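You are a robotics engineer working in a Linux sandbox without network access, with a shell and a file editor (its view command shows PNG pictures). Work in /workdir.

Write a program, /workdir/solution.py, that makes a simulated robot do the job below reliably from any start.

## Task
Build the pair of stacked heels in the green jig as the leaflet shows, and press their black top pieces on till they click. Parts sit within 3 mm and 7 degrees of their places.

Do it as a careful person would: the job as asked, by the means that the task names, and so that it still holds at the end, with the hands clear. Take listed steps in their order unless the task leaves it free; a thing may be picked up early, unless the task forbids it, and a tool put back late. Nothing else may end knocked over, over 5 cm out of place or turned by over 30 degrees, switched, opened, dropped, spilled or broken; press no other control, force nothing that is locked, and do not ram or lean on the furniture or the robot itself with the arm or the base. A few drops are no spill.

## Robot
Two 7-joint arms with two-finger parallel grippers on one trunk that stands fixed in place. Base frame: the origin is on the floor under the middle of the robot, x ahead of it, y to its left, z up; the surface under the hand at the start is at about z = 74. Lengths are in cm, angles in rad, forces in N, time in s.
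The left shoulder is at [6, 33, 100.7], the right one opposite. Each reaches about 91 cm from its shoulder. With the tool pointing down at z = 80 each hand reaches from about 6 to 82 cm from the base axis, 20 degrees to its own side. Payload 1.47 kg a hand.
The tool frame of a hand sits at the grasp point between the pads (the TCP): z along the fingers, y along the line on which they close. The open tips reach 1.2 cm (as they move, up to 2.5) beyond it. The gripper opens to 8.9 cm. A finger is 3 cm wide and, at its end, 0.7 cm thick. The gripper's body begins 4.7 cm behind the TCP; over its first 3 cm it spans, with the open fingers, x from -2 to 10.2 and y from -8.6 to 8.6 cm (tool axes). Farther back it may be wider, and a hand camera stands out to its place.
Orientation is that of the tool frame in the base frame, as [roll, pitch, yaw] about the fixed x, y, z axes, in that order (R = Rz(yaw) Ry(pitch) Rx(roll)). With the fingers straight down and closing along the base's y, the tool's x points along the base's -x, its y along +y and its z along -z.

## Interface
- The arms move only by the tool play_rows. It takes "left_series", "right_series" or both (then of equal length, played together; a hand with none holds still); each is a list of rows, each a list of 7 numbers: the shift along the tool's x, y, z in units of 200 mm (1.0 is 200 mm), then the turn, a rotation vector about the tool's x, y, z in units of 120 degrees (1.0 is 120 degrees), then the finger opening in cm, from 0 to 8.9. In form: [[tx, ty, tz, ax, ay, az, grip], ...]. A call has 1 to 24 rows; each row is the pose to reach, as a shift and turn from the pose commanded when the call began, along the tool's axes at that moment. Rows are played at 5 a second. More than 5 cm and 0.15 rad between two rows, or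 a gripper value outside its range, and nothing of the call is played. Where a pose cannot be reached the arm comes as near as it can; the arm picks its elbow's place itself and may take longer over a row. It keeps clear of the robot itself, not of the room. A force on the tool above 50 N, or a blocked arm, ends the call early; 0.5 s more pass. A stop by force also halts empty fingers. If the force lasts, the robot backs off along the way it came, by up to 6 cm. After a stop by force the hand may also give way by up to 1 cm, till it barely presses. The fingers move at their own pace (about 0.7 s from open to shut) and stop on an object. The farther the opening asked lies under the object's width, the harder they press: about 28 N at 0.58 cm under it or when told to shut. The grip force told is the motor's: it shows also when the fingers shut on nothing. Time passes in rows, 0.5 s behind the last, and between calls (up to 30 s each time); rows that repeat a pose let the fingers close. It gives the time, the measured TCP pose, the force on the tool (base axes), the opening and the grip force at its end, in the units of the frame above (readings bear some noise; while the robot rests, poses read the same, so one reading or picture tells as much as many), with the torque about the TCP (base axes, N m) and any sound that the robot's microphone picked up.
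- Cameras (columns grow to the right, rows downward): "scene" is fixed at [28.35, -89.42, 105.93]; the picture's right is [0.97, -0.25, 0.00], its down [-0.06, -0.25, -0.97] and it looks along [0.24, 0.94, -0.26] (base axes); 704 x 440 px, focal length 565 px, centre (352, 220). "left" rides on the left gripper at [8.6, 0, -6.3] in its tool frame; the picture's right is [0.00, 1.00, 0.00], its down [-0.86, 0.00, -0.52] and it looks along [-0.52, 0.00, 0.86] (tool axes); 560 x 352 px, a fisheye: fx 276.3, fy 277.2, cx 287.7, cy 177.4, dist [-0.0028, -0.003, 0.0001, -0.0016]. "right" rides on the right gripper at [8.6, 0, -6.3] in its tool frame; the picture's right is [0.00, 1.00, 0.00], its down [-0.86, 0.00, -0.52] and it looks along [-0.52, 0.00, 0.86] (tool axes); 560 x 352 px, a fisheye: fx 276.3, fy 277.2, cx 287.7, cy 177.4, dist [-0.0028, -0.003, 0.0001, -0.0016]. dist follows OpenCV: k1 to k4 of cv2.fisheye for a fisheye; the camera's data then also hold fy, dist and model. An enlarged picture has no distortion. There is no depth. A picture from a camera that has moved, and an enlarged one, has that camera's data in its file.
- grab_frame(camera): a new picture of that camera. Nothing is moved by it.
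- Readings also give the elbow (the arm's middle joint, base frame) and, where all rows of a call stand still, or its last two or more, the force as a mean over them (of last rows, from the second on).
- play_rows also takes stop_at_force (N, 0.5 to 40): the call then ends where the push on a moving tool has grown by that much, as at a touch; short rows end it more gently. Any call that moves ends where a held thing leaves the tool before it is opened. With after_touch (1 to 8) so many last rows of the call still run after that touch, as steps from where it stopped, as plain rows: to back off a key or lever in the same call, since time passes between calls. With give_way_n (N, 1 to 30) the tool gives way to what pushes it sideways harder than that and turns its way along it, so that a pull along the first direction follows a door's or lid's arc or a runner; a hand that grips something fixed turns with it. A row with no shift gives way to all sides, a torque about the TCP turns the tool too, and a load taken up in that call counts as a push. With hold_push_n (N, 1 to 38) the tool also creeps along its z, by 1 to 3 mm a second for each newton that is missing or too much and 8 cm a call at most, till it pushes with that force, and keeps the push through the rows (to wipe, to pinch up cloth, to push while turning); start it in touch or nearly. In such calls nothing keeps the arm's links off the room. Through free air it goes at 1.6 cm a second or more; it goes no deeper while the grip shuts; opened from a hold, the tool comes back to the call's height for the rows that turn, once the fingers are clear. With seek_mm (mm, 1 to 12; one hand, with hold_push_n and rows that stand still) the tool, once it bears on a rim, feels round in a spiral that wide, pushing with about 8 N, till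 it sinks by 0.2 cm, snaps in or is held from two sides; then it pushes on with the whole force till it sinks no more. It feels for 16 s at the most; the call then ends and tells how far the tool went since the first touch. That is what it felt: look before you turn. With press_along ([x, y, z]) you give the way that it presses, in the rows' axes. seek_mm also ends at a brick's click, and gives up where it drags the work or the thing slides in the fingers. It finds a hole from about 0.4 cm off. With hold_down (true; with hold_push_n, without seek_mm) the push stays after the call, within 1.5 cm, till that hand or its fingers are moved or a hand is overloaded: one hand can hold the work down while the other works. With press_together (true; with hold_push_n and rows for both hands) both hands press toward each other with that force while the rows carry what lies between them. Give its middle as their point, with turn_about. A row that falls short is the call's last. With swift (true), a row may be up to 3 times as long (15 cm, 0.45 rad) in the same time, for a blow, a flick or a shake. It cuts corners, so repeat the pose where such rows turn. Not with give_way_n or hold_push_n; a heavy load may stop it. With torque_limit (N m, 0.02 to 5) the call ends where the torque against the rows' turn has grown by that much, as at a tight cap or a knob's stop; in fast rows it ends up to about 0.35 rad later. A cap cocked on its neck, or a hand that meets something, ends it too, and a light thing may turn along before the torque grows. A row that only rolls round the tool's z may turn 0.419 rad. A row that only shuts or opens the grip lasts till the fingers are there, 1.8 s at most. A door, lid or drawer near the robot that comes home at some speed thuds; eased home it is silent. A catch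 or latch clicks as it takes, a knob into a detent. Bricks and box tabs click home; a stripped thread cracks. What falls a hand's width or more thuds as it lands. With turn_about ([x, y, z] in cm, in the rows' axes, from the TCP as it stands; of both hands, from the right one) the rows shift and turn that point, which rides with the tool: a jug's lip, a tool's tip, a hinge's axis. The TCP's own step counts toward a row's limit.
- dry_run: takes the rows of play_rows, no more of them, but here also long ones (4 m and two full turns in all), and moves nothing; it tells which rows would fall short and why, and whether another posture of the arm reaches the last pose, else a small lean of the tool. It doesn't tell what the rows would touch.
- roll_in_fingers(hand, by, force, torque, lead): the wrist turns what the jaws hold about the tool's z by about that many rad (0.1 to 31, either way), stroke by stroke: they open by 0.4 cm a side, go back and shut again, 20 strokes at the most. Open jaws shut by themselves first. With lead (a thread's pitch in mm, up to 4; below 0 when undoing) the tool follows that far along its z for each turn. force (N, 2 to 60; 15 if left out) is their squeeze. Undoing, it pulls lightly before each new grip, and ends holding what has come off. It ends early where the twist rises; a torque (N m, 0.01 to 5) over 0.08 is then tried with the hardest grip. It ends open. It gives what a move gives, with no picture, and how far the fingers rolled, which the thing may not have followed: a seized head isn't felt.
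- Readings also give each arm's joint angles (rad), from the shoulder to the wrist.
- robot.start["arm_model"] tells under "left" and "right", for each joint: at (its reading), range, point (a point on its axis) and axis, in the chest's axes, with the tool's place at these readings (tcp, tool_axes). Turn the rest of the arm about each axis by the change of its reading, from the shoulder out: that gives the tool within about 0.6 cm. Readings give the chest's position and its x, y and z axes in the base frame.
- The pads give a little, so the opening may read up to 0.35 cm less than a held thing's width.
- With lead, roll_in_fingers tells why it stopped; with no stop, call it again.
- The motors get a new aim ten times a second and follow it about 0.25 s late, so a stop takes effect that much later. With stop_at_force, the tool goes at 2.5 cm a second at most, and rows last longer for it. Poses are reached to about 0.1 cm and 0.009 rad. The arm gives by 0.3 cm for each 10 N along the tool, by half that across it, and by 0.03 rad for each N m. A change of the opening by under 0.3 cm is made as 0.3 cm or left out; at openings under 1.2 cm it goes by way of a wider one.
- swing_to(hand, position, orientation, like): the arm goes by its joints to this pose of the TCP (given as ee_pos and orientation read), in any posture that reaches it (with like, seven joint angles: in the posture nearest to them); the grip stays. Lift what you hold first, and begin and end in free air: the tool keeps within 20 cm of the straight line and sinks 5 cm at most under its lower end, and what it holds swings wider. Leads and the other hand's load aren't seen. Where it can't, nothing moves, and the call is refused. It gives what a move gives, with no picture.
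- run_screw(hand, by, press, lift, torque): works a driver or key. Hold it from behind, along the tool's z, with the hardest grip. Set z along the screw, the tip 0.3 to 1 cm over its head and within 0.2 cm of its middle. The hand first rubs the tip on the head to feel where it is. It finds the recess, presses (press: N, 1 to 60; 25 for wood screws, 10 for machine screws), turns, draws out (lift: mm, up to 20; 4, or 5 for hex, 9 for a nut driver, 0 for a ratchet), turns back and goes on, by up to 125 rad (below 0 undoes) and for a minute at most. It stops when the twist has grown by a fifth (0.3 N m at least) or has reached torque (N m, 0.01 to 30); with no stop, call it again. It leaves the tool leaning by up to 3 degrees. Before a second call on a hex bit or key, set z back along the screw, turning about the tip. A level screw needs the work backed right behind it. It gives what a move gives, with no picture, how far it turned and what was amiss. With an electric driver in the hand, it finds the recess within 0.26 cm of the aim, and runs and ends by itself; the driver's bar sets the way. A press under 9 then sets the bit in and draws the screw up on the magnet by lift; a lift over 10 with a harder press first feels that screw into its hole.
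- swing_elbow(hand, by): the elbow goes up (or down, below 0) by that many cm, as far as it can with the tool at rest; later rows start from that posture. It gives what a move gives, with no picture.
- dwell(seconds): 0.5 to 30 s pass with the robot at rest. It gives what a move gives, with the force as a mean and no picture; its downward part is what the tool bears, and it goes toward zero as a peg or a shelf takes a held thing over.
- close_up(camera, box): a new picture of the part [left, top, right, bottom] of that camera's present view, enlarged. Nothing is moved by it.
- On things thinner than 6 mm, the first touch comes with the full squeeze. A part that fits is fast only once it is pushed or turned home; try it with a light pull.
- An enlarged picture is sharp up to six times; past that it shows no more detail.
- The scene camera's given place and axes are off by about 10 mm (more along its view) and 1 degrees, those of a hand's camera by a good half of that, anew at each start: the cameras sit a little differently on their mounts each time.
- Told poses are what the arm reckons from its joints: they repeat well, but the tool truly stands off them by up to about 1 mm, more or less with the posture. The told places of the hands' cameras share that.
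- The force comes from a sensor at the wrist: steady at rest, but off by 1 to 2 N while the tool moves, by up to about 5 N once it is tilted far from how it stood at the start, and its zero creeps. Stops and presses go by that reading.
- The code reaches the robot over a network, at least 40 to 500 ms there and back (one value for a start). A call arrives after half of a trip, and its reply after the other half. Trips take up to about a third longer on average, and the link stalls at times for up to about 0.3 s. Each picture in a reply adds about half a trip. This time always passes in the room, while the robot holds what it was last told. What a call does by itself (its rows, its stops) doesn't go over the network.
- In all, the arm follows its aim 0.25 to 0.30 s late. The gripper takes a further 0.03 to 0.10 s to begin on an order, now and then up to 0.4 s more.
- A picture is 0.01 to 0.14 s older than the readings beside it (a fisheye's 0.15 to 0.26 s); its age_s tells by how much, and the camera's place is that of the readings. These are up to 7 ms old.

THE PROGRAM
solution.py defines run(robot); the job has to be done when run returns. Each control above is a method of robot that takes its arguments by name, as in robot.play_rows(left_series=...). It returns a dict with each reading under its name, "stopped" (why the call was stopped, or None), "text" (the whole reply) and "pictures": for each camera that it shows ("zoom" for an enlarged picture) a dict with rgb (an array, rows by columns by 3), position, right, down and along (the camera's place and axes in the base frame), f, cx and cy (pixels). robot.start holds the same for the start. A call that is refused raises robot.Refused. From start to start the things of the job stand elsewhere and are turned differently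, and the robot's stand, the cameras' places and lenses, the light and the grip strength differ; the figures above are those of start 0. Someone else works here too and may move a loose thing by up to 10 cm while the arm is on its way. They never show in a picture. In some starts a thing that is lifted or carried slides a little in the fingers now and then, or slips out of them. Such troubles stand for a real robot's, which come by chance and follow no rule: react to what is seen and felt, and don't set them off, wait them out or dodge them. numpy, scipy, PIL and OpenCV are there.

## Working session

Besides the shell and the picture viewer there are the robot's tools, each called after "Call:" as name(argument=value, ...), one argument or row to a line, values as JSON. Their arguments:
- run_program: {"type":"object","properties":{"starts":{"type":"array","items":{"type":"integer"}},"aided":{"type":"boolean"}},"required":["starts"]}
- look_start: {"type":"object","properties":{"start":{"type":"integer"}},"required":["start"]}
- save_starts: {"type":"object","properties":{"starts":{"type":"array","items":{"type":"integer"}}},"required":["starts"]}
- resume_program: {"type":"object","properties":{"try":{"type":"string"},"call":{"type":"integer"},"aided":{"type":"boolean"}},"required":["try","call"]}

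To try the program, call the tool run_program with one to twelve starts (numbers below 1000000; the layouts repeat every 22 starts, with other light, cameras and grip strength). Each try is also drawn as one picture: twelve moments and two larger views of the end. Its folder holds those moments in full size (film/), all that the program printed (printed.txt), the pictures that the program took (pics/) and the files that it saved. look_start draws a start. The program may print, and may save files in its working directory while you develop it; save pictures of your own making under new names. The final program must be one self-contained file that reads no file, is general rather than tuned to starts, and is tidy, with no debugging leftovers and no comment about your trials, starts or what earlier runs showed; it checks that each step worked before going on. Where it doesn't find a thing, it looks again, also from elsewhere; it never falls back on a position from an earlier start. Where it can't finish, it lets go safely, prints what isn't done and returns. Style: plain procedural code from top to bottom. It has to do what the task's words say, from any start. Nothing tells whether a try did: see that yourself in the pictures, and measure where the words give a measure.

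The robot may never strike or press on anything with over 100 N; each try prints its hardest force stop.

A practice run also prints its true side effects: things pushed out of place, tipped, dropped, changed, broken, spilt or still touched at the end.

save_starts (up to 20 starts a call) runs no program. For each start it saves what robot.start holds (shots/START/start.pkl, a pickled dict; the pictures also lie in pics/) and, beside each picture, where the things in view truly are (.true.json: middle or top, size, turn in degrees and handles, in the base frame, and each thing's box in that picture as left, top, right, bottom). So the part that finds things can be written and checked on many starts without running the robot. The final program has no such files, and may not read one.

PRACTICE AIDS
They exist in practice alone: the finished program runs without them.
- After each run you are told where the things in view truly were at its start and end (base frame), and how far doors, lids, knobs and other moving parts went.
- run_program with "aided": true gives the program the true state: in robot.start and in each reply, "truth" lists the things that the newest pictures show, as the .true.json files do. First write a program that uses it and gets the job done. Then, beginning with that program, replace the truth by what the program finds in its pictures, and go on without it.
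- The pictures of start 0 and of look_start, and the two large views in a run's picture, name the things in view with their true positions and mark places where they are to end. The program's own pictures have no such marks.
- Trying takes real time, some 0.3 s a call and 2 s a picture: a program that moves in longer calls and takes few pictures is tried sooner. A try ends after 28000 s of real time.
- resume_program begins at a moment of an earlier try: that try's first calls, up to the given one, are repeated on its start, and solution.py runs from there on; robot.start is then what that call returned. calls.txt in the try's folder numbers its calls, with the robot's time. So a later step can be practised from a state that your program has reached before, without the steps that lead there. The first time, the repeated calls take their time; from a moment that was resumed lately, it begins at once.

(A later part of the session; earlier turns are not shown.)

```bash
cd /workdir; cat dev/p5_plan.py
```

```text
# ---------------------------------------------------------------- what is where
def loose(kind):
    """The poses of the things of a kind that wait on the bench."""
    poses = [thing['T'] for thing in world['things'] if thing['kind'] == kind]
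    return poses + [T for thing in world['things'] for T in thing['dowels'] if kind == 'dowel']


def forget(kind, T):
    def elsewhere(other):
        return np.linalg.norm(middle_of(kind, other) - middle_of(kind, T)) > 1.5

    world['things'] = [thing for thing in world['things'] if thing['kind'] != kind or elsewhere(thing['T'])]
    for thing in world['things'] if kind == 'dowel' else ():
        thing['dowels'] = [dowel for dowel in thing['dowels'] if elsewhere(dowel)]


def enlist(kind, T, support):
    forget(kind, T)
    world['things'].append(dict(kind=kind, T=T, support=support, worth=support / 15, dowels=[]))


def places(kind, hand=None):
    """Where the parts of a kind belong in the finished pair; for a hand, as its own calibration has it."""
    if kind == 'dowel':
        return [seat @ pose((*hole, HEIGHT[kind] - DOWEL_SUNK)) for seat in places('seat', hand) for hole in HOLES]
    level = sum(HEIGHT[below] for below in LAYERS[:LAYERS.index(kind) + 1]) - POCKET_DEPTH
    return [(world['jigs'][hand] if hand else world['jig']) @ pose((x, 0, level)) for x in POCKETS]


def open_places(kind):
    return [k for k in range(COUNT[kind]) if (kind, k) not in world['built']]


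def lacking(kind):
    return len(loose(kind)) < len(open_places(kind))


def obstacles():
    things = [(kind, T) for kind in (*STEPS, 'holder') for T in loose(kind)] + [('jig', world['jig'])]
    return things + [(kind, places(kind)[k]) for kind, k in world['built']]


# ---------------------------------------------------------------- choosing a grasp
UNFIT = 1000.0                     # the cost of what cannot be done
DOWEL_TURNS = np.radians([s * a for a in (22, 45, 68, 90, 112, 135, 158) for s in (-1, 1)])


def layer_grasps(kind, rough):
    """Ways to pinch a layer, best from its flat face to its back."""
    sides = [(0, 0.0), (np.pi / 2, 0.6)]
    rim = np.vstack([FOOTPRINT[kind][0], [(s * 0.925 * RADIUS[kind], -BREAST) for s in (-1, 1)]])
    if rough:
        sides += [(s * np.arctan2(*np.abs(rim[-1])), 2.0) for s in (-1, 1)]
    clear = 0.2 + (POCKET_DEPTH if kind == 'seat' and not rough else 0)
    leans = (0, 10, 20, 30, 40, 50) if rough else (0, 10, 20)
    ways = []
    for (side, cost), flip, lean, spare in product(sides, (0, np.pi), leans, (1.6, 0.8)):
        across = rim @ heading(side + flip + np.pi / 2)[:2]
        corner = (heading(side + flip + np.pi / 2) * (across.max() + across.min()) / 2
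                  - heading(side + flip) * 1.5 * max(0, 1 - lean / 35) + UP * (clear - HEIGHT[kind]))
        tool = tool_pose(corner, side + flip, np.radians(lean), (-1.5, 0, tip_length(np.ptp(across))))
        ways.append(dict(grasp=tool, width=np.ptp(across), spare=spare, cost=cost + lean / 12 + 3 * (1.6 - spare)))
    return ways


def dowel_grasps(fallen, rough):
    """Ways to pinch a dowel. A fallen one is taken with the fingers' corners, leaning, so that it can be stood up."""
    width, length = 2 * DOWEL_RADIUS, HEIGHT['dowel']
    tip = tip_length(width)
    if not fallen:
        return [dict(grasp=tool_pose((0, 0, -0.9), 0, np.radians(lean), (0.4, 0, tip - 0.9)),
                     width=width, spare=1.2, cost=lean / 12) for lean in (0, 10, 20, 30, 40)]
    if not rough:
        return [dict(grasp=tool_pose((-DOWEL_RADIUS, 0, -1.2), 0, np.radians(lean), (-1.5, 0, tip)),
                     width=width, spare=1.2, cost=cost) for lean, cost in ((-32, 0), (-40, 1))]
    level = pose((0.05 - DOWEL_RADIUS, 0, -length / 2), (0, np.pi / 2, 0))
    ways = [dict(grasp=level @ tool_pose((along, 0, 0), 0, np.radians(lean), (-1.5, 0, tip)),
                 width=width, spare=1.0, cost=lean / 12 + abs(along + 1) / 2)
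            for lean, along in ((0, -1.5), (0, 0.5), (0, -3.5), (25, 0), (45, 0))]
    return ways + [dict(grasp=level @ tool_pose((0, 0, 0), np.pi / 2, 0, (aside, 0, tip_length(length))),
                        width=length, spare=1.0, cost=2 + abs(aside)) for aside in (0, -1.3, 1.3)]


def grasps_for(kind, T, rough=False):
    """Ways to hold a thing that lies at T. The rough ones do only to move it to a better spot."""
    return dowel_grasps(has_fallen(kind, T), rough) if kind == 'dowel' else layer_grasps(kind, rough)


def aspects(kind, T):
    """The poses that come to the same as T."""
    if has_fallen(kind, T):
        return [T, T @ pose((0, 0, -HEIGHT[kind]), (np.pi, 0, 0))]
    return [T @ pose(turn=turn * UP) for turn in DOWEL_TURNS] if kind == 'dowel' else [T]


def strain(hand, kind, poses, way, things):
    """The cost of having a thing in a grasp at the best of some poses that come to the same, and that pose."""
    middle, best = middle_of(kind, poses[0]), (UNFIT, poses[0])
    others = [(other, T) for other, T in things if other == 'jig'
              or np.linalg.norm((middle_of(other, T) - middle)[:2]) > (0.5 if kind == 'dowel' else 1.3)]
    for T in poses:
        tool = T @ way['grasp']
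        if reachable(hand, tool, raised(tool, 6)):
            room = min(room_for(hand, tool, way['width'] + spare, others) for spare in (0, way['spare']))
            length, twist = stretch(hand, tool)
            cost = 0.5 / max(min(room, 2), 0.1) + 0.15 * abs(twist) + 0.2 * max(0, length - ARM_REACH + 3)
            cost += 3 * sum(np.abs(tool - failed).max() < 0.4 for failed in world['failed'])
            if room > 0.15 and cost < best[0]:
                best = cost, T
    return best


def moves_from(kind, start, numbers):
    """The cheapest move of a thing to each of some places."""
    moves, things, puts = [dict(cost=UNFIT, kind=kind, start=start, place=k) for k in numbers], obstacles(), places(kind)
    for hand, way in product(HANDS, grasps_for(kind, start)):
        pick, turned = strain(hand, kind, aspects(kind, start), way, things)
        for move in moves:
            if way['cost'] + pick < move['cost']:
                put, goal = strain(hand, kind, aspects(kind, puts[move['place']]), way, things)
                if way['cost'] + pick + put < move['cost']:
                    move.update(way, cost=way['cost'] + pick + put, hand=hand, start=turned, goal=goal)
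    return moves


def share_out(kind):
    """One move for each open place that a loose thing can be spared for, the cheapest first."""
    table = [moves_from(kind, start, open_places(kind)) for start in loose(kind)]
    if not table or not table[0]:
        return []
    pairs = zip(*linear_sum_assignment([[move['cost'] for move in row] for row in table]))
    return sorted((table[i][j] for i, j in pairs), key=lambda move: move['cost'])


def resting(kind, T, spot):
    """A thing as it would rest on the bench at a spot, facing the way it does at T."""
    if has_fallen(kind, T):
        return lying((*spot[:2], BENCH + DOWEL_RADIUS), np.arctan2(T[1, 2], T[0, 2]))
    return flat(*spot[:2], BENCH + HEIGHT[kind], yaw_of(T))


def settled(kind, T):
    """A measured pose, made level if the thing seems to rest on the bench."""
    rest = resting(kind, T, middle_of(kind, T))
    level = tilt_of(inverse(rest) @ T) < 0.06 and abs(middle_of(kind, T)[2] - middle_of(kind, rest)[2]) < 0.35
    return rest if level else T


def free_spots(move, rest=None):
    """Poses on the bare bench at which a hand can set down what it takes in a move, the handiest first.

    rest is how the thing would stand at the base's origin, if not as it did before."""
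    hand, kind, things = move['hand'], move['kind'], obstacles()
    rest = resting(kind, move['start'], (0, 0)) if rest is None else rest
    spots = np.array([(x, y, BENCH) for x in np.arange(34, 64, 3) for y in np.arange(-42, 43, 3)], float)
    free = np.min([beside(other, T, spots) if tilt_of(T) < 0.4 else np.linalg.norm(spots - middle_of(other, T), axis=1) - 3
                   for other, T in things], axis=0)
    handy = np.hypot(spots[:, 0] - 46, spots[:, 1]) + 10 * np.maximum(0, 7 - free)
    for k, turn in product([k for k in np.argsort(handy) if free[k] > 5][:60], (0, 0.7, -0.7, 1.57, -1.57)):
        goal = flat(*spots[k, :2], 0, bearing(hand, spots[k]) + turn - azimuth_of(rest @ move['grasp'])) @ rest
        if strain(hand, kind, [goal], move, things)[0] < UNFIT and stretch(hand, goal @ move['grasp'])[0] > 30:
            yield goal


def move_nearer(kind, start, will_do):
    """A move that lays a thing on a free spot where its pose will do; None if there is none."""
    things = obstacles()
    picks = [(*strain(hand, kind, aspects(kind, start), way, things), hand, way)
             for hand in HANDS for way in grasps_for(kind, start, rough=True)]
    for cost, turned, hand, way in sorted(picks, key=lambda pick: pick[0] + pick[3]['cost'])[:3]:
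        move = dict(way, cost=cost, kind=kind, hand=hand, start=turned, place=None)
        for goal in islice(free_spots(move), 25) if cost < UNFIT else ():
            if will_do(goal):
                return dict(move, goal=goal)
    return None


def turning_moves(kind, start):
    """Two moves that turn a layer over: stand it on its flat face, take it from behind, lay it down. Or none."""
    width, things = 2 * RADIUS[kind], obstacles()
    way = dict(grasp=tool_pose((0, -0.2, 0.1 - HEIGHT[kind]), -np.pi / 2, np.radians(55), (-1.5, 0, tip_length(width))),
               width=width, spare=1.2, cost=0, kind=kind, place=None)
    for hand in HANDS:
        first = dict(way, hand=hand, start=start)
        if strain(hand, kind, [start], way, things)[0] >= UNFIT:
            continue
        for standing, other in product(islice(free_spots(first, pose((0, 0, BENCH + BREAST), (np.pi / 2, 0, 0))), 40), HANDS):
            second = dict(way, hand=other, start=standing @ pose((0, 0, -HEIGHT[kind]), (0, np.pi, 0)))
            if strain(other, kind, [second['start']], way, things)[0] < UNFIT:
                for goal in free_spots(second):
                    return [dict(first, goal=standing), dict(second, goal=goal)]
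    return []
```

```bash
cd /workdir; cat dev/p6_handle.py dev/p9_main.py
```

```text
# ---------------------------------------------------------------- taking and laying down
def find_again(hand, kind, T):
    """Measure a loose thing from just above it; gives its pose and the picture. If it is gone, the list learns of it."""
    holders = [thing['T'] for thing in world['things']
               if kind == 'dowel' and any(np.linalg.norm((dowel - T)[:3, 3]) < 0.5 for dowel in thing['dowels'])]
    listed, known = ('holder', holders[0]) if holders else (kind, T)
    wide = wide_view(hand)
    found = find_things(wide)
    guess, spread = known, (0.3, 0.3, 0.2, 0.03, 0.03, 0.1)
    if listed == 'dowel':
        spread = (0.1, 0.4, 0.4, 0.1, 0.02, 0.01) if has_fallen(kind, T) else (0.3, 0.3, 0.1, 0.02, 0.02, 0.01)
    elif settled(listed, known) is not known:
        near = [thing['T'] for thing in found if thing['kind'] == listed and apart(thing['T'], known) < 3]
        guess, spread = min(near or [known], key=lambda one: apart(one, known)), LYING
    view = close_view(hand, np.vstack([corners(listed, guess, 0.5), corners(kind, T, 0.5)]))
    seen, support = fit([view], listed, guess, spread, 0.4)
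    thing = thing_at(view, listed, settled(listed, seen), support)
    forget(listed, known)
    there = support > 0.5
    if there:
        world['things'].append(thing)
    remember(wide, found)
    if holders:
        poses = [flat(*dowel[:3, 3], yaw_of(T)) for dowel in thing['dowels']]
    else:
        poses = [thing['T']]
    for now in poses if there else ():
        if apart(now, T) < 1 and np.linalg.norm(turn_of(inverse(T) @ now)) < 0.3:
            return now, view
    raise Trouble('a %s is not where it was' % NAME[kind])


def take(move):
    """Pinch a loose thing and make it the hand's load; but one for the jig that lies wrong side up is turned over."""
    hand, kind = move['hand'], move['kind']
    take_turn(hand)
    world['grip'][hand], world['last spot'] = move['width'] + move['spare'], middle_of(kind, move['start'])
    travel(hand, vantage(hand, move['start'] @ move['grasp'], corners(kind, move['start']), (0, 4, -4)))
    T, view = find_again(hand, kind, move['start'])
    if move['place'] is not None and upturned(view, kind, T):
        return turn_over(kind, T)
    if strain(hand, kind, [T], move, obstacles())[0] >= UNFIT:
        raise Trouble('something now lies in the way to a %s' % NAME[kind])
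    tool = T @ move['grasp']
    through(hand, [(lifted(hand, tool), 1.5), (raised(tool, 1.2), 0.5), (tool, 0.2)], stop_at_force=5)
    if short_of(hand, tool) < 0.3:
        set_grip(hand, move['width'] - 0.8)
    if abs(gap_now(hand) - move['width']) > 0.45:
        world['failed'].append(tool)
        let_go(move)
        raise Trouble('the fingers did not get hold of a %s' % NAME[kind])
    forget(kind, T)
    world['load'], world['click'] = move, False


def turn_over(kind, T):
    moves = turning_moves(kind, T)
    if not moves:
        nearer = move_nearer(kind, T, lambda goal: turning_moves(kind, goal))
        if nearer is None:
            raise Trouble('a %s lies wrong side up and cannot be turned over' % NAME[kind])
        moves = [nearer] + turning_moves(kind, nearer['goal'])
    for move in moves:
        take(move)
        lay_down(move, move['goal'])


def lay_down(move, T):
    """Set the load down on the bench at a free spot."""
    hand, tool = move['hand'], T @ move['grasp']
    travel(hand, lifted(hand, tool))
    through(hand, [(raised(tool, 1.5), 0.5), (raised(tool, -0.5), 0.15)], stop_at_force=4)
    let_go(move)
    enlist(move['kind'], T, 0.6)


def set_aside(move):
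    """Get rid of the load on a free spot; failing that, right where the hand is."""
    spot = next(free_spots(move), None)
    if spot is not None:
        return lay_down(move, spot)
    lower(move['hand'], BENCH, 4, 0.3)
    let_go(move)


def lower(hand, level, force, pace):
    """Sink straight down to a height unless something pushes back. Gives how far above it the tool stays."""
    aim = world['aim'][hand]
    through(hand, [(raised(aim, level - aim[2, 3]), pace)], stop_at_force=force)
    return tool_now(hand)[2, 3] - level


# ---------------------------------------------------------------- measuring the load and its place
def load_in(view, move):
    """The grasp as a picture shows it, and its support. The load may have slid and turned between the pads."""
    kind, tool, held, axes = move['kind'], view['tool'], inverse(move['grasp']), np.abs(move['grasp'][:3, :3])
    T, support = fit([view], kind, tool @ held, np.r_[axes @ (0.2, 0.1, 0.06), axes @ (0.01, 0.015, 0.02)])
    if support < 0.7:
        pivot = pose((0, 0, tip_length(move['width']) - 0.6))
        guesses = [tool @ pose((x, 0, z)) @ pivot @ pose(turn=(0, turn, 0)) @ inverse(pivot) @ held for x, z, turn
                   in product(np.arange(-1.2, 1.3, 0.3), np.arange(-0.3, 1.3, 0.3), np.arange(-0.4, 0.41, 0.08))]
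        slid = search([view], kind, guesses, np.r_[axes @ (0.5, 0.1, 0.5), axes @ (0.03, 0.1, 0.05)], 0.3, keep=8)
        if slid[1] > max(0.5, support + (0.08 if kind == 'dowel' else 0.04)):
            T, support = slid
    return inverse(T) @ tool, support


def measure_load(view, move):
    """Bring the grasp up to date. A load that shows badly is held up before the green of the jig."""
    hand, kind = move['hand'], move['kind']
    grasp, support = load_in(view, move)
    eye = eye_of(view)[:3, 3]
    ray = middle_of(kind, view['tool'] @ inverse(grasp)) - eye
    shift = world['jig'][:3, 3] - eye - ray * (world['jig'][2, 3] - eye[2]) / min(ray[2], -0.1)
    if support < (0.72 if kind == 'dowel' else 0.6) and np.linalg.norm(shift) < 20:
        travel(hand, drawn_in(hand, lifted(hand, pose(shift) @ view['tool'])))
        again = load_in(close_view(hand, corners(kind, tool_now(hand) @ inverse(move['grasp']), 1.5)), move)
        grasp, support = max((grasp, support), again, key=lambda one: one[1])
    if support > 0.5:
        move['grasp'] = grasp


def measure_place(view, move):
    """The poses at which the load enters its place and at which it is to end.

    A lift or top piece enters over the tips of the loose dowels, but has to end square over the seat."""
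    kind, hand, k = move['kind'], move['hand'], move['place']
    goal, heel = places(kind, hand)[k], k // 2 if kind == 'dowel' else k
    pins = {j: places('dowel', hand)[j] for j in (2 * heel, 2 * heel + 1) if ('dowel', j) in world['built']}
    load = [block_of(kind, view['tool'] @ inverse(move['grasp']))]
    if kind == 'seat':
        below, guess = 'pocket', raised(goal, POCKET_DEPTH - HEIGHT['seat'])
    else:
        below = 'seat' if kind == 'dowel' else LAYERS[LAYERS.index(kind) - 1]
        guess = places(below, hand)[heel]
    found, support = fit([view], below, guess, (0.3, 0.3, 0.04, 0.003, 0.003, 0.04), 0.4,
                         load + [block_of('dowel', T, 0.1) for T in pins.values()])
    if support < 0.5:
        found = guess
    if kind == 'dowel':
        return [flat(*apply(found, (*HOLES[k % 2], 0))[:2], goal[2, 3], yaw_of(move['goal']))] * 2
    mouth = end = flat(*found[:2, 3], goal[2, 3], yaw_of(found))
    if below in ('pocket', 'seat'):
        goal = end
    tips = [fit([view], 'tip', flat(*apply(found, (*hole, 0))[:2], pin[2, 3], 0), (0.08, 0.08, 0.04, 0.01, 0.01, 0.01),
                0.2, load + [block_of(below, found, 0)]) for hole, pin in zip(HOLES, pins.values())]
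    if tips and min(support for _, support in tips) > 0.55:
        first, second = (T[:2, 3] for T, _ in tips)
        turn = wrap(np.arctan2(*(second - first)[::-1]) - yaw_of(found))
        mouth = flat(*(first + second) / 2, goal[2, 3], yaw_of(found) + turn / 2) @ pose((0, -HOLES[0][1], 0))
    off = inverse(goal) @ end
    return mouth, goal @ flat(*off[:3, 3] / 3, yaw_of(off) / 3)


def line_up(move):
    """Hold the load beside its place, where the camera sees both, and measure them."""
    hand, kind, k = move['hand'], move['kind'], move['place']
    seat = places('seat')[k // 2 if kind == 'dowel' else k]
    wanted = np.vstack([outline_of('seat', seat), corners(kind, move['goal'])])
    travel(hand, vantage(hand, move['goal'] @ move['grasp'], wanted, (5, 7, 3, 0, -3)))
    view = close_view(hand, np.vstack([corners(kind, tool_now(hand) @ inverse(move['grasp']), 1.0),
                                       corners('seat', seat, 0.3), wanted]))
    measure_load(view, move)
    return measure_place(view, move)


# ---------------------------------------------------------------- placing
NUDGES = [(0, 0), (0, 0), (0.16, 0), (-0.16, 0), (0, 0.13), (0, -0.13), (0.34, 0), (-0.34, 0)]


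def entry(kind):
    """How far above its place a part first meets what it goes into."""
    if kind in ('seat', 'dowel'):
        return POCKET_DEPTH if kind == 'seat' else DOWEL_SUNK
    return places('dowel')[0][2, 3] - places(kind)[0][2, 3] + HEIGHT[kind]


def feel_in(move, mouth, end):
    """Lower the load into its place, stopping at a touch. Tells whether it went in."""
    hand, kind = move['hand'], move['kind']
    mouth, end = raised(mouth @ move['grasp'], entry(kind)), end @ move['grasp']
    through(hand, [(lifted(hand, mouth), 0.5), (raised(mouth, 0.45), 0.5)], stop_at_force=5)
    if short_of(hand, raised(mouth, 0.45)) > 0.3:
        return False
    for force in (3.5,) if kind in ('seat', 'top') else (3.5, 6):
        if lower(hand, mouth[2, 3] - 0.45, force, 0.1) < (0.32 if kind == 'top' else 0.2):
            break
    else:
        return False
    if kind not in ('seat', 'dowel'):
        through(hand, [(raised(end, tool_now(hand)[2, 3] + 0.05 - end[2, 3]), 0.1)])
    beyond = 0.5 if kind == 'dowel' else 0.15
    for force in (4, 7, 9):
        left = lower(hand, end[2, 3] - beyond, force, 0.2) - beyond
        if left < (0.35 if kind == 'top' else 0.2):
            break
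    return kind != 'dowel' or left < 0.5


def sits(hand, kind, k):
    """Whether the camera sees a part in its place."""
    goal = places(kind, hand)[k]
    if kind == 'dowel':
        spread, blocks = (0.1, 0.1, 0.1, 0.02, 0.02, 0.01), [block_of('seat', places('seat', hand)[k // 2], 0)]
    else:
        spread = (0.15, 0.15, 0.05, 0.005, 0.005, 0.04)
        blocks = [block_of('dowel', T) for T in places('dowel', hand) if kind not in ('seat', 'top')]
    T, support = fit([close_view(hand, corners(kind, goal, 1.0))], kind, goal, spread, 0.4, blocks)
    off = inverse(goal) @ T
    return support > 0.58 and np.linalg.norm(off[:3, 3]) < 0.4 and np.linalg.norm(turn_of(off)) < 0.09


def put(move):
    """Bring the load into its place in the jig, let go of it and look whether it sits."""
    hand, kind, k = move['hand'], move['kind'], move['place']
    for nudge in NUDGES:
        mouth, end = line_up(move)
        shift = pose(flat(0, 0, 0, azimuth_of(end @ move['grasp']))[:3, :2] @ nudge)
        if feel_in(move, shift @ mouth, shift @ end):
            break
        rise(hand)
        take_turn(hand)
    else:
        world['failed'].append(move['goal'] @ move['grasp'])
        raise Trouble('a %s does not go into its place' % NAME[kind])
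    let_go(move)
    if kind != 'top' and not sits(hand, kind, k):
        raise Trouble('a %s does not sit in its place' % NAME[kind])
    world['built'].append((kind, k))


def press(k):
    """Press a top piece on with the shut fingertips, harder and harder till it clicks."""
    place, things = places('top')[k], obstacles()
    ways = [dict(grasp=tool_pose((0, HOLES[0][1], 0), turn, np.radians(lean), (-1.5 * (lean > 0), 0, tip_length(0))),
                 width=0.0, spare=0.0, cost=lean + abs(np.sin(turn)))
            for turn in np.arange(4) * np.pi / 2 for lean in (0, 12, 24)]
    cost, hand, way = min(((way['cost'] + strain(hand, 'top', [place], way, things)[0] + (hand != world['busy']), hand, way)
                           for hand in HANDS for way in ways), key=lambda one: one[0])
    if cost >= UNFIT:
        raise Trouble('no hand reaches a top piece to press it')
    tool = places('top', hand)[k] @ way['grasp']
    push = dict(give_way_n=2, press_along=[float(v) for v in -tool[2, :3]])
    take_turn(hand)
    world['grip'][hand] = 0.0
    travel(hand, lifted(hand, tool))
    through(hand, [(raised(tool, 1.2), 0.5), (raised(tool, -0.5), 0.1)], stop_at_force=5)
    for force in (12, 22, 30, 38, 45):
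        if world['click'] or not -0.4 < tool_now(hand)[2, 3] - tool[2, 3] < (0.8 if force == 12 else 0.45):
            break
        if force <= 38:
            play(hand, [world['aim'][hand]] * 14, hold_push_n=force, **push)
        else:
            through(hand, [(raised(world['aim'][hand], -0.55), 0.05)], give_way_n=2)
    for force in (34, 28, 22, 17, 12, 8, 5, 2):
        if force < world['reading'][hand + '_contact_force'][2]:
            play(hand, [world['aim'][hand]] * 10, hold_push_n=force, **push)
    rise(hand)
    if not world['click']:
        world['built'].remove(('top', k))
        enlist('top', raised(place, 0.1), 0.6)
        raise Trouble('a top piece did not click')
    world['pressed'].append(k)


# ---------------------------------------------------------------- looking for a lost part
def could_be_there(kind, T):
    """Whether a part at T would be clear of the bench, the jig and the things that are known."""
    middle = middle_of(kind, T)
    return (corners(kind, T)[:, 2].min() > BENCH - 0.6 and outside('jig', world['jig'], middle[None])[0] > 0.05
            and all(np.linalg.norm(middle_of(*thing) - middle) > 0.6 for thing in obstacles() if thing[0] != 'jig'))


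def hunt(hand, kind, spot, distance):
    """Look down at a spot, and from two more sides at whatever may be a stray part there."""
    above = view_down(hand, spot, distance)
    found = find_things(above)
    remember(above, [thing for thing in found if thing['kind'] != kind])
    for thing in world['things']:
        if thing['kind'] == 'holder' and kind == 'dowel' and apart(thing['T'], pose(spot)) < 15:
            thing['dowels'] = dowels_in(close_view(hand, corners('holder', thing['T'], 1.0)), thing['T'])
    for patch in stray_patches(above, kind, obstacles())[:3]:
        if not lacking(kind):
            return
        middle, views = patch.mean(0) + UP, []
        for turn in (-0.9, 0.9):
            look_at(hand, middle, turn, 0, 22)
            views.append(close_view(hand, middle + list(product((-4.5, 4.5), (-4.5, 4.5), (-2, 4)))))
        T, support = find_stray(above, views, kind, patch)
        if support > 0.5 and could_be_there(kind, T):
            enlist(kind, settled(kind, T), support)
    if lacking(kind):
        remember(above, found)


def look_for(kind):
    """Find the parts that are lacking: round where the hand last worked, in their places, on the whole bench."""
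    hand, last = world['busy'], np.r_[world['last spot'][:2], BENCH]
    hunt(hand, kind, last, 30)
    for k in open_places(kind) if kind == world['step'] else ():
        place = places(kind)[k]
        there = [T for T in loose(kind) if np.linalg.norm(middle_of(kind, T) - middle_of(kind, place)) < 0.5]
        if there or lacking(kind) and apart(place, pose(last)) < 10:
            look_at(hand, middle_of(kind, place), 0, 0, 18)
            if sits(hand, kind, k):
                forget(kind, place)
                world['built'].append((kind, k))
    for shift, side in product((0, 6), sorted(HANDS, key=lambda side: side != hand)):
        for spot in sorted(survey_spots(side, shift), key=lambda spot: np.linalg.norm(spot - last)):
            if lacking(kind):
                take_turn(side)
                hunt(side, kind, spot, 36)
    if lacking(kind):
        raise Trouble('a %s cannot be found' % NAME[kind])


# ---------------------------------------------------------------- the job
def advance(kind):
    """Do the next thing that the parts of a kind need; tells whether there was any.

    Before their step has come, that is only to bring nearer those that no hand can take straight to the jig."""
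    if world['load']:
        set_aside(world['load'])
    if lacking(kind):
        look_for(kind)
    for k in range(COUNT['top']):
        if ('top', k) in world['built'] and k not in world['pressed']:
            press(k)
    moves = [move for move in share_out(kind) if kind == world['step'] or move['cost'] >= UNFIT]
    if not moves:
        return False
    move = moves[0]
    if move['cost'] >= UNFIT:
        move = move_nearer(kind, move['start'], lambda goal: moves_from(kind, goal, [moves[0]['place']])[0]['cost'] < UNFIT)
    if move is None:
        raise Trouble('a %s cannot be reached' % NAME[kind])
    take(move)
    if move['place'] is None:
        lay_down(move, move['goal'])
    elif world['load']:
        put(move)
    return True


def persist(kind, tries):
    """Go on with the parts of a kind till they need nothing more or too much has gone wrong. Gives the last trouble."""
    for _ in range(tries + 3 * COUNT[kind]):
        try:
            if not advance(kind):
                return None
        except Trouble as trouble:
            print('Trouble: %s.' % trouble)
            tries -= 1
            if tries == 0:
                return trouble
    return Trouble('the %s step does not come to an end' % NAME[kind])


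def build():
    survey()
    for kind in LAYERS:
        persist(kind, 2)
    for kind in STEPS:
        world['step'] = kind
        trouble = persist(kind, 8)
        if trouble:
            raise trouble


def finish():
    """Put down what is still held and move both hands clear."""
    try:
        if world['load']:
            set_aside(world['load'])
        if world['busy']:
            park(world['busy'])
    except Trouble as trouble:
        print('While clearing the hands: %s.' % trouble)


def run(robot):
    start = robot.start
    chest, axes = np.array(start['chest position']), np.array(start['chest axes'])
    world.update(robot=robot, reading=start, leaflet=None, busy='right', step=None, load=None, click=False,
                 things=[], built=[], pressed=[], failed=[], lens={},
                 grip=dict.fromkeys(HANDS, OPEN), mount={hand: np.eye(4) for hand in HANDS},
                 shoulder={hand: chest + np.array(start['arm_model'][hand]['point'][0]) @ axes for hand in HANDS})
    world['aim'] = {hand: tool_now(hand) for hand in HANDS}
    world['last spot'] = np.array([55.0, 0.0, BENCH])
    try:
        build()
    except Trouble as trouble:
        print('Giving up: %s.' % trouble)
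    finish()
    undone = ['%d %s' % (len(open_places(kind)), NAME[kind]) for kind in STEPS if open_places(kind)]
    if len(world['pressed']) == COUNT['top']:
        print('Both heels are built and their top pieces have clicked on.')
    else:
        print('Not placed: %s. Top pieces not pressed on: %d.' % (', '.join(undone) or 'nothing', COUNT['top'] - len(world['pressed'])))
```

```bash
cd /workdir; cat dev/dbg.py dev/f_flip.py dev/build.sh dev/lg.sh dev/show.py; ls runs | tail -20
```

```text
# ======================= development wrapper =======================
import pickle as _pk, time as _tm, traceback as _tb, builtins as _bi
np.set_printoptions(precision=2, suppress=True, linewidth=200)
_T0 = _tm.time(); _N = [0]; _VIEWS = []; _TRUTH = {}; _SAID = []
def log(*a):
    with open('log.txt', 'a') as f: _bi.print('[%d %.0f]' % (_N[0], world.get('reading', {}).get('time', 0)), *a, file=f)
def print(*a): log('PRINT', *a); _SAID.append('[%d] ' % _N[0] + ' '.join(map(str, a)))
def ps(T):
    return 'None' if T is None else '(%.2f %.2f %.2f | %.1f %.1f %.1f)' % (*T[:3, 3], *np.degrees(Rotation.from_matrix(T[:3, :3]).as_euler('xyz')))
_KNOWN = ('time', 'left', 'right', 'chest', 'truth')
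class _Spy:
    def __init__(s, r): s.r = r; s.start = r.start; s.Refused = r.Refused
    def __getattr__(s, name):
        def call(**kw):
            _N[0] += 1
            try: r = getattr(s.r, name)(**kw)
            except s.Refused as e: log('REFUSED', name, e); raise
            if name not in ('grab_frame', 'close_up'):
                h = 'left' if 'left_series' in kw or kw.get('hand') == 'left' else 'right'
                odd = [l.replace('the force on the tool changed by as much as was asked', 'touch')[:(30 if 'as was asked' in l else 160)] for l in r['text'].split('\n') if l and (not l.startswith(_KNOWN) or ' hand ' in l)]
                log('  .', name[:5], h[0], len(kw.get(h + '_series', [])), ' '.join('%s=%s' % (k[:4], v) for k, v in kw.items() if isinstance(v, (int, float))), r.get(h + '_ee_pos'), 'F', r.get(h + '_contact_force'), 'gap', r.get(h + '_finger_gap'), 'J', ' '.join('%.1f' % j for j in r.get(h + '_joint angles', [])), odd or '')
            if r.get('truth'): _TRUTH['last'] = r['truth']
            return r
        return call
def _t(t): return '%s%s y%s t%s' % (t['name'][5:9], t['centre'], t['yaw'], t['tilt'])
def truth_near(T, d=3):
    return ' '.join(_t(t) for t in sorted(_TRUTH.get('last', []), key=lambda t: t['centre'][2]) if np.hypot(*(np.array(t['centre'][:2]) - T[:2, 3])) < d)
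_mv = make_view
def make_view(picture, hand):
    v = _mv(picture, hand); v['n'] = _N[0]; v['fits'] = []; v['gap'] = gap_now(hand); v['mount'] = world['mount'].get(hand); v['truth'] = _TRUTH.get('last')
    _VIEWS.append({k: x for k, x in v.items() if k not in ('image', 'rgb')} | {'jpg': cv2.imencode('.png', v['rgb'])[1]}); return v
_fit = fit; _search = search; _depth = [0]; _LAST = []
def fit(views, kind, guess, spread, span=0.3, blocks=()):
    T, s = _fit(views, kind, guess, spread, span, blocks)
    if not _depth[0]:
        _LAST.append((kind, T, s))
        for view in views: view['fits'].append((kind, T, s, blocks, guess, eye_of(view)))
    return T, s
def search(views, kind, guesses, spread, step, keep=3):
    _depth[0] += 1
    T, s = _search(views, kind, guesses, spread, step, keep)
    _depth[0] -= 1
    _LAST.append((kind, T, s))
    for view in views: view['fits'].append((kind, T, s, (), guesses[len(guesses) // 2], eye_of(view)))
    return T, s
def _wrap(name, before=None, after=None):
    f = globals()[name]
    def g(*a, **k):
        n = len(_LAST); state = before(*a, **k) if before else None; r = 'EXC'
        try: r = f(*a, **k); return r
        finally:
            if after: after(r, _LAST[n:], state, *a, **k)
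    globals()[name] = g
def _sup(fits): return ' '.join('%s %.2f' % (f[0], f[2]) for f in fits)
_wrap('survey', after=lambda r, F, s: [log('mount', h, ps(world['mount'][h]), 'jig', ps(world.get('jigs', {}).get(h)), [t['kind'][:2] for t in world['things']]) for h in HANDS])
_wrap('take', before=lambda m: log('=====', m['kind'], m['hand'], m['place'], '%.1f' % m['cost'], ps(m['start']), ps(m['goal']), ps(m['grasp'])))
_wrap('find_again', after=lambda r, F, s, h, kind, T: log('again', _sup(F[-1:]), ps(F[-1][1]) if F else '', truth_near(T, 2.5)))
_wrap('measure_load', before=lambda v, m: m['grasp'], after=lambda r, F, g, v, m: log('load', ps(g @ inverse(m['grasp'])), _sup(F), ps(v['tool'] @ inverse(m['grasp'])), truth_near(v['tool'] @ inverse(m['grasp']), 1.0)))
_wrap('measure_place', after=lambda r, F, s, v, m: log('place', _sup(F), *([ps(x) for x in r] if r != 'EXC' else []), 'cal', places(m['kind'], m['hand'])[m['place']][:2, 3]))
_wrap('feel_in', after=lambda r, F, s, m, mouth, end: log('feel', m['kind'], r, (tool_now(m['hand']) - end @ m['grasp'])[:3, 3]))
_wrap('sits', after=lambda r, F, s, h, kind, k: log('sits', r, _sup(F), ps(F[-1][1]) if F else '', truth_near(places(kind)[k], 1.0)))
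_wrap('press', before=lambda k: log('===== press', k))
_wrap('look_for', before=lambda kind: log('===== look for', kind, world['last spot']))
_wrap('stray_patches', after=lambda r, F, s, v, kind, known: log('patches', [(p.mean(0)[:2].round(1).tolist(), round(len(p) * CELL ** 2, 1)) for p in r] if r != 'EXC' else r, 'TRUTH', ' '.join(_t(t) for t in _TRUTH.get('last', []) if np.hypot(*(np.array(t['centre'][:2]) - world['last spot'][:2])) < 12)))
_wrap('find_stray', after=lambda r, F, s, above, views, kind, patch: log('stray', _sup(F), (ps(r[0]), middle_of(kind, r[0]), truth_near(pose(middle_of(kind, r[0])), 2)) if r != 'EXC' else r))
_wrap('upturned', after=lambda r, F, s, v, kind, T: F and log('upturned', kind, r, _sup(F)))
#FAULTS
_run = run
def run(robot):
    try:
        _run(_Spy(robot))
    except BaseException:
        log(_tb.format_exc()); _bi.print(_tb.format_exc()[-400:])
    log('real time', _tm.time() - _T0)
    _bi.print('\n'.join(_SAID[-12:]))
    _pk.dump(dict(views=_VIEWS,
                  world={k: x for k, x in world.items() if k not in ('robot', 'lens', 'reading')}), open('views.pkl', 'wb'))
# practice: turn a seat and a top piece upside down first, and drop two dowels on the way
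_rng = np.random.default_rng(); _drops = [0]
_survey = survey
def survey():
    _survey()
    for kind in ('seat', 'top'):
        T = min(loose(kind), key=lambda T: T[0, 3])
        try: turn_over(kind, T)
        except Trouble as t: log('INJECT failed', t)
    log('INJECT done')
_line_up = line_up
def line_up(move):
    if move['kind'] == 'dowel' and _drops[0] < 3 and _rng.random() < 0.7:
        _drops[0] += 1
        hand = move['hand']; a, b = lifted(hand, world['aim'][hand]), lifted(hand, move['goal'] @ move['grasp'])
        way = leg(a, b, 1.0); travel(hand, drawn_in(hand, way[int(_rng.uniform(0.2, 1) * len(way))]))
        let_go(move); raise Trouble('INJECTED drop')
    return _line_up(move)
#!/bin/bash
# build.sh [faults file]: the development build
cd /workdir/dev; cat p[1-9]_*.py > ../solution.py; sed "/^#FAULTS/r ${1:-/dev/null}" dbg.py >> ../solution.py; python3 -m py_compile ../solution.py && rm -rf ../__pycache__
#!/bin/bash
# lg.sh run_start [from-pattern] [width]: the log without the plain moves
sed -n "/${2:-mount left}/,\$p" /workdir/runs/$1/log.txt | grep -v '  \. .*[0-9] $' | cut -c1-${3:-200}
"""show.py run n1 n2 ... : pictures of calls with the fits drawn; out /tmp/a.png"""
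import pickle, sys, glob
exec(''.join(open(f).read() for f in sorted(glob.glob('/workdir/dev/p[1-2]_*.py'))))
def load(run):
    d = pickle.load(open(glob.glob('/workdir/runs/%s*/views.pkl' % run)[0] if '_' not in run else '/workdir/runs/%s/views.pkl' % run, 'rb'))
    world.update(d['world'])
    for v in d['views']:
        v['rgb'] = cv2.imdecode(v['jpg'], 1); v['image'] = v['rgb'].astype(np.float32)
    return d['views']
def draw(v, fits=None, s=1.0, dots=True):
    im = cv2.resize(np.clip(v['rgb'] * min(2.0, 215 / np.percentile(v['rgb'], 99.5)), 0, 255).astype(np.uint8), None, fx=s, fy=s, interpolation=cv2.INTER_CUBIC)
    for k, (kind, T, sup, blocks, guess, eye) in enumerate(v['fits'] if fits is None else fits):
        e = apply(inverse(T), eye[:3, 3]); rows = shape_edges(kind, e)
        rows = rows[((e - rows[:, :3]) * rows[:, 6:]).sum(1) >= 0]
        P = apply(T, rows[:, :3]); P = P[in_sight(v, P, blocks)]
        c = [(0, 255, 0), (255, 0, 255), (0, 200, 255), (255, 255, 0)][k % 4]
        for u in project(v, P, eye) if dots else []:
            cv2.circle(im, tuple(np.round((u * s - .5) * 16).astype(int)), 16, c, -1, cv2.LINE_AA, 4)
        cv2.putText(im, '%s %.2f' % (kind, sup), (4, 32 + 14 * k), 0, .45, c)
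    cv2.putText(im, str(v['n']), (4, 15), 0, .5, (255, 255, 255))
    return im
def sheet(ims, cols=3, out='/tmp/a.png'):
    h, w = max(i.shape[0] for i in ims), max(i.shape[1] for i in ims); cols = min(cols, len(ims))
    W = np.zeros((-(-len(ims) // cols) * h, cols * w, 3), np.uint8)
    for k, i in enumerate(ims): W[k // cols * h:k // cols * h + i.shape[0], k % cols * w:k % cols * w + i.shape[1]] = i
    cv2.imwrite(out, W[..., ::-1])
if __name__ == '__main__':
    V = {v['n']: v for v in load(sys.argv[1])}
    opt = dict(a.split('=') for a in sys.argv[2:] if '=' in a)
    sheet([draw(V[int(n)], s=float(opt.get('s', 1)), dots='nodots' not in opt) for n in sys.argv[2:] if '=' not in n], int(opt.get('cols', 3)))
009_start6
009_start7
009_start8
009_start9
010_start0
011_start0
011_start11
011_start3
011_start9
012_start3
013_start3
014_start3
015_start0
015_start11
015_start3
015_start9
016_start23
016_start24
016_start26
016_start27
```

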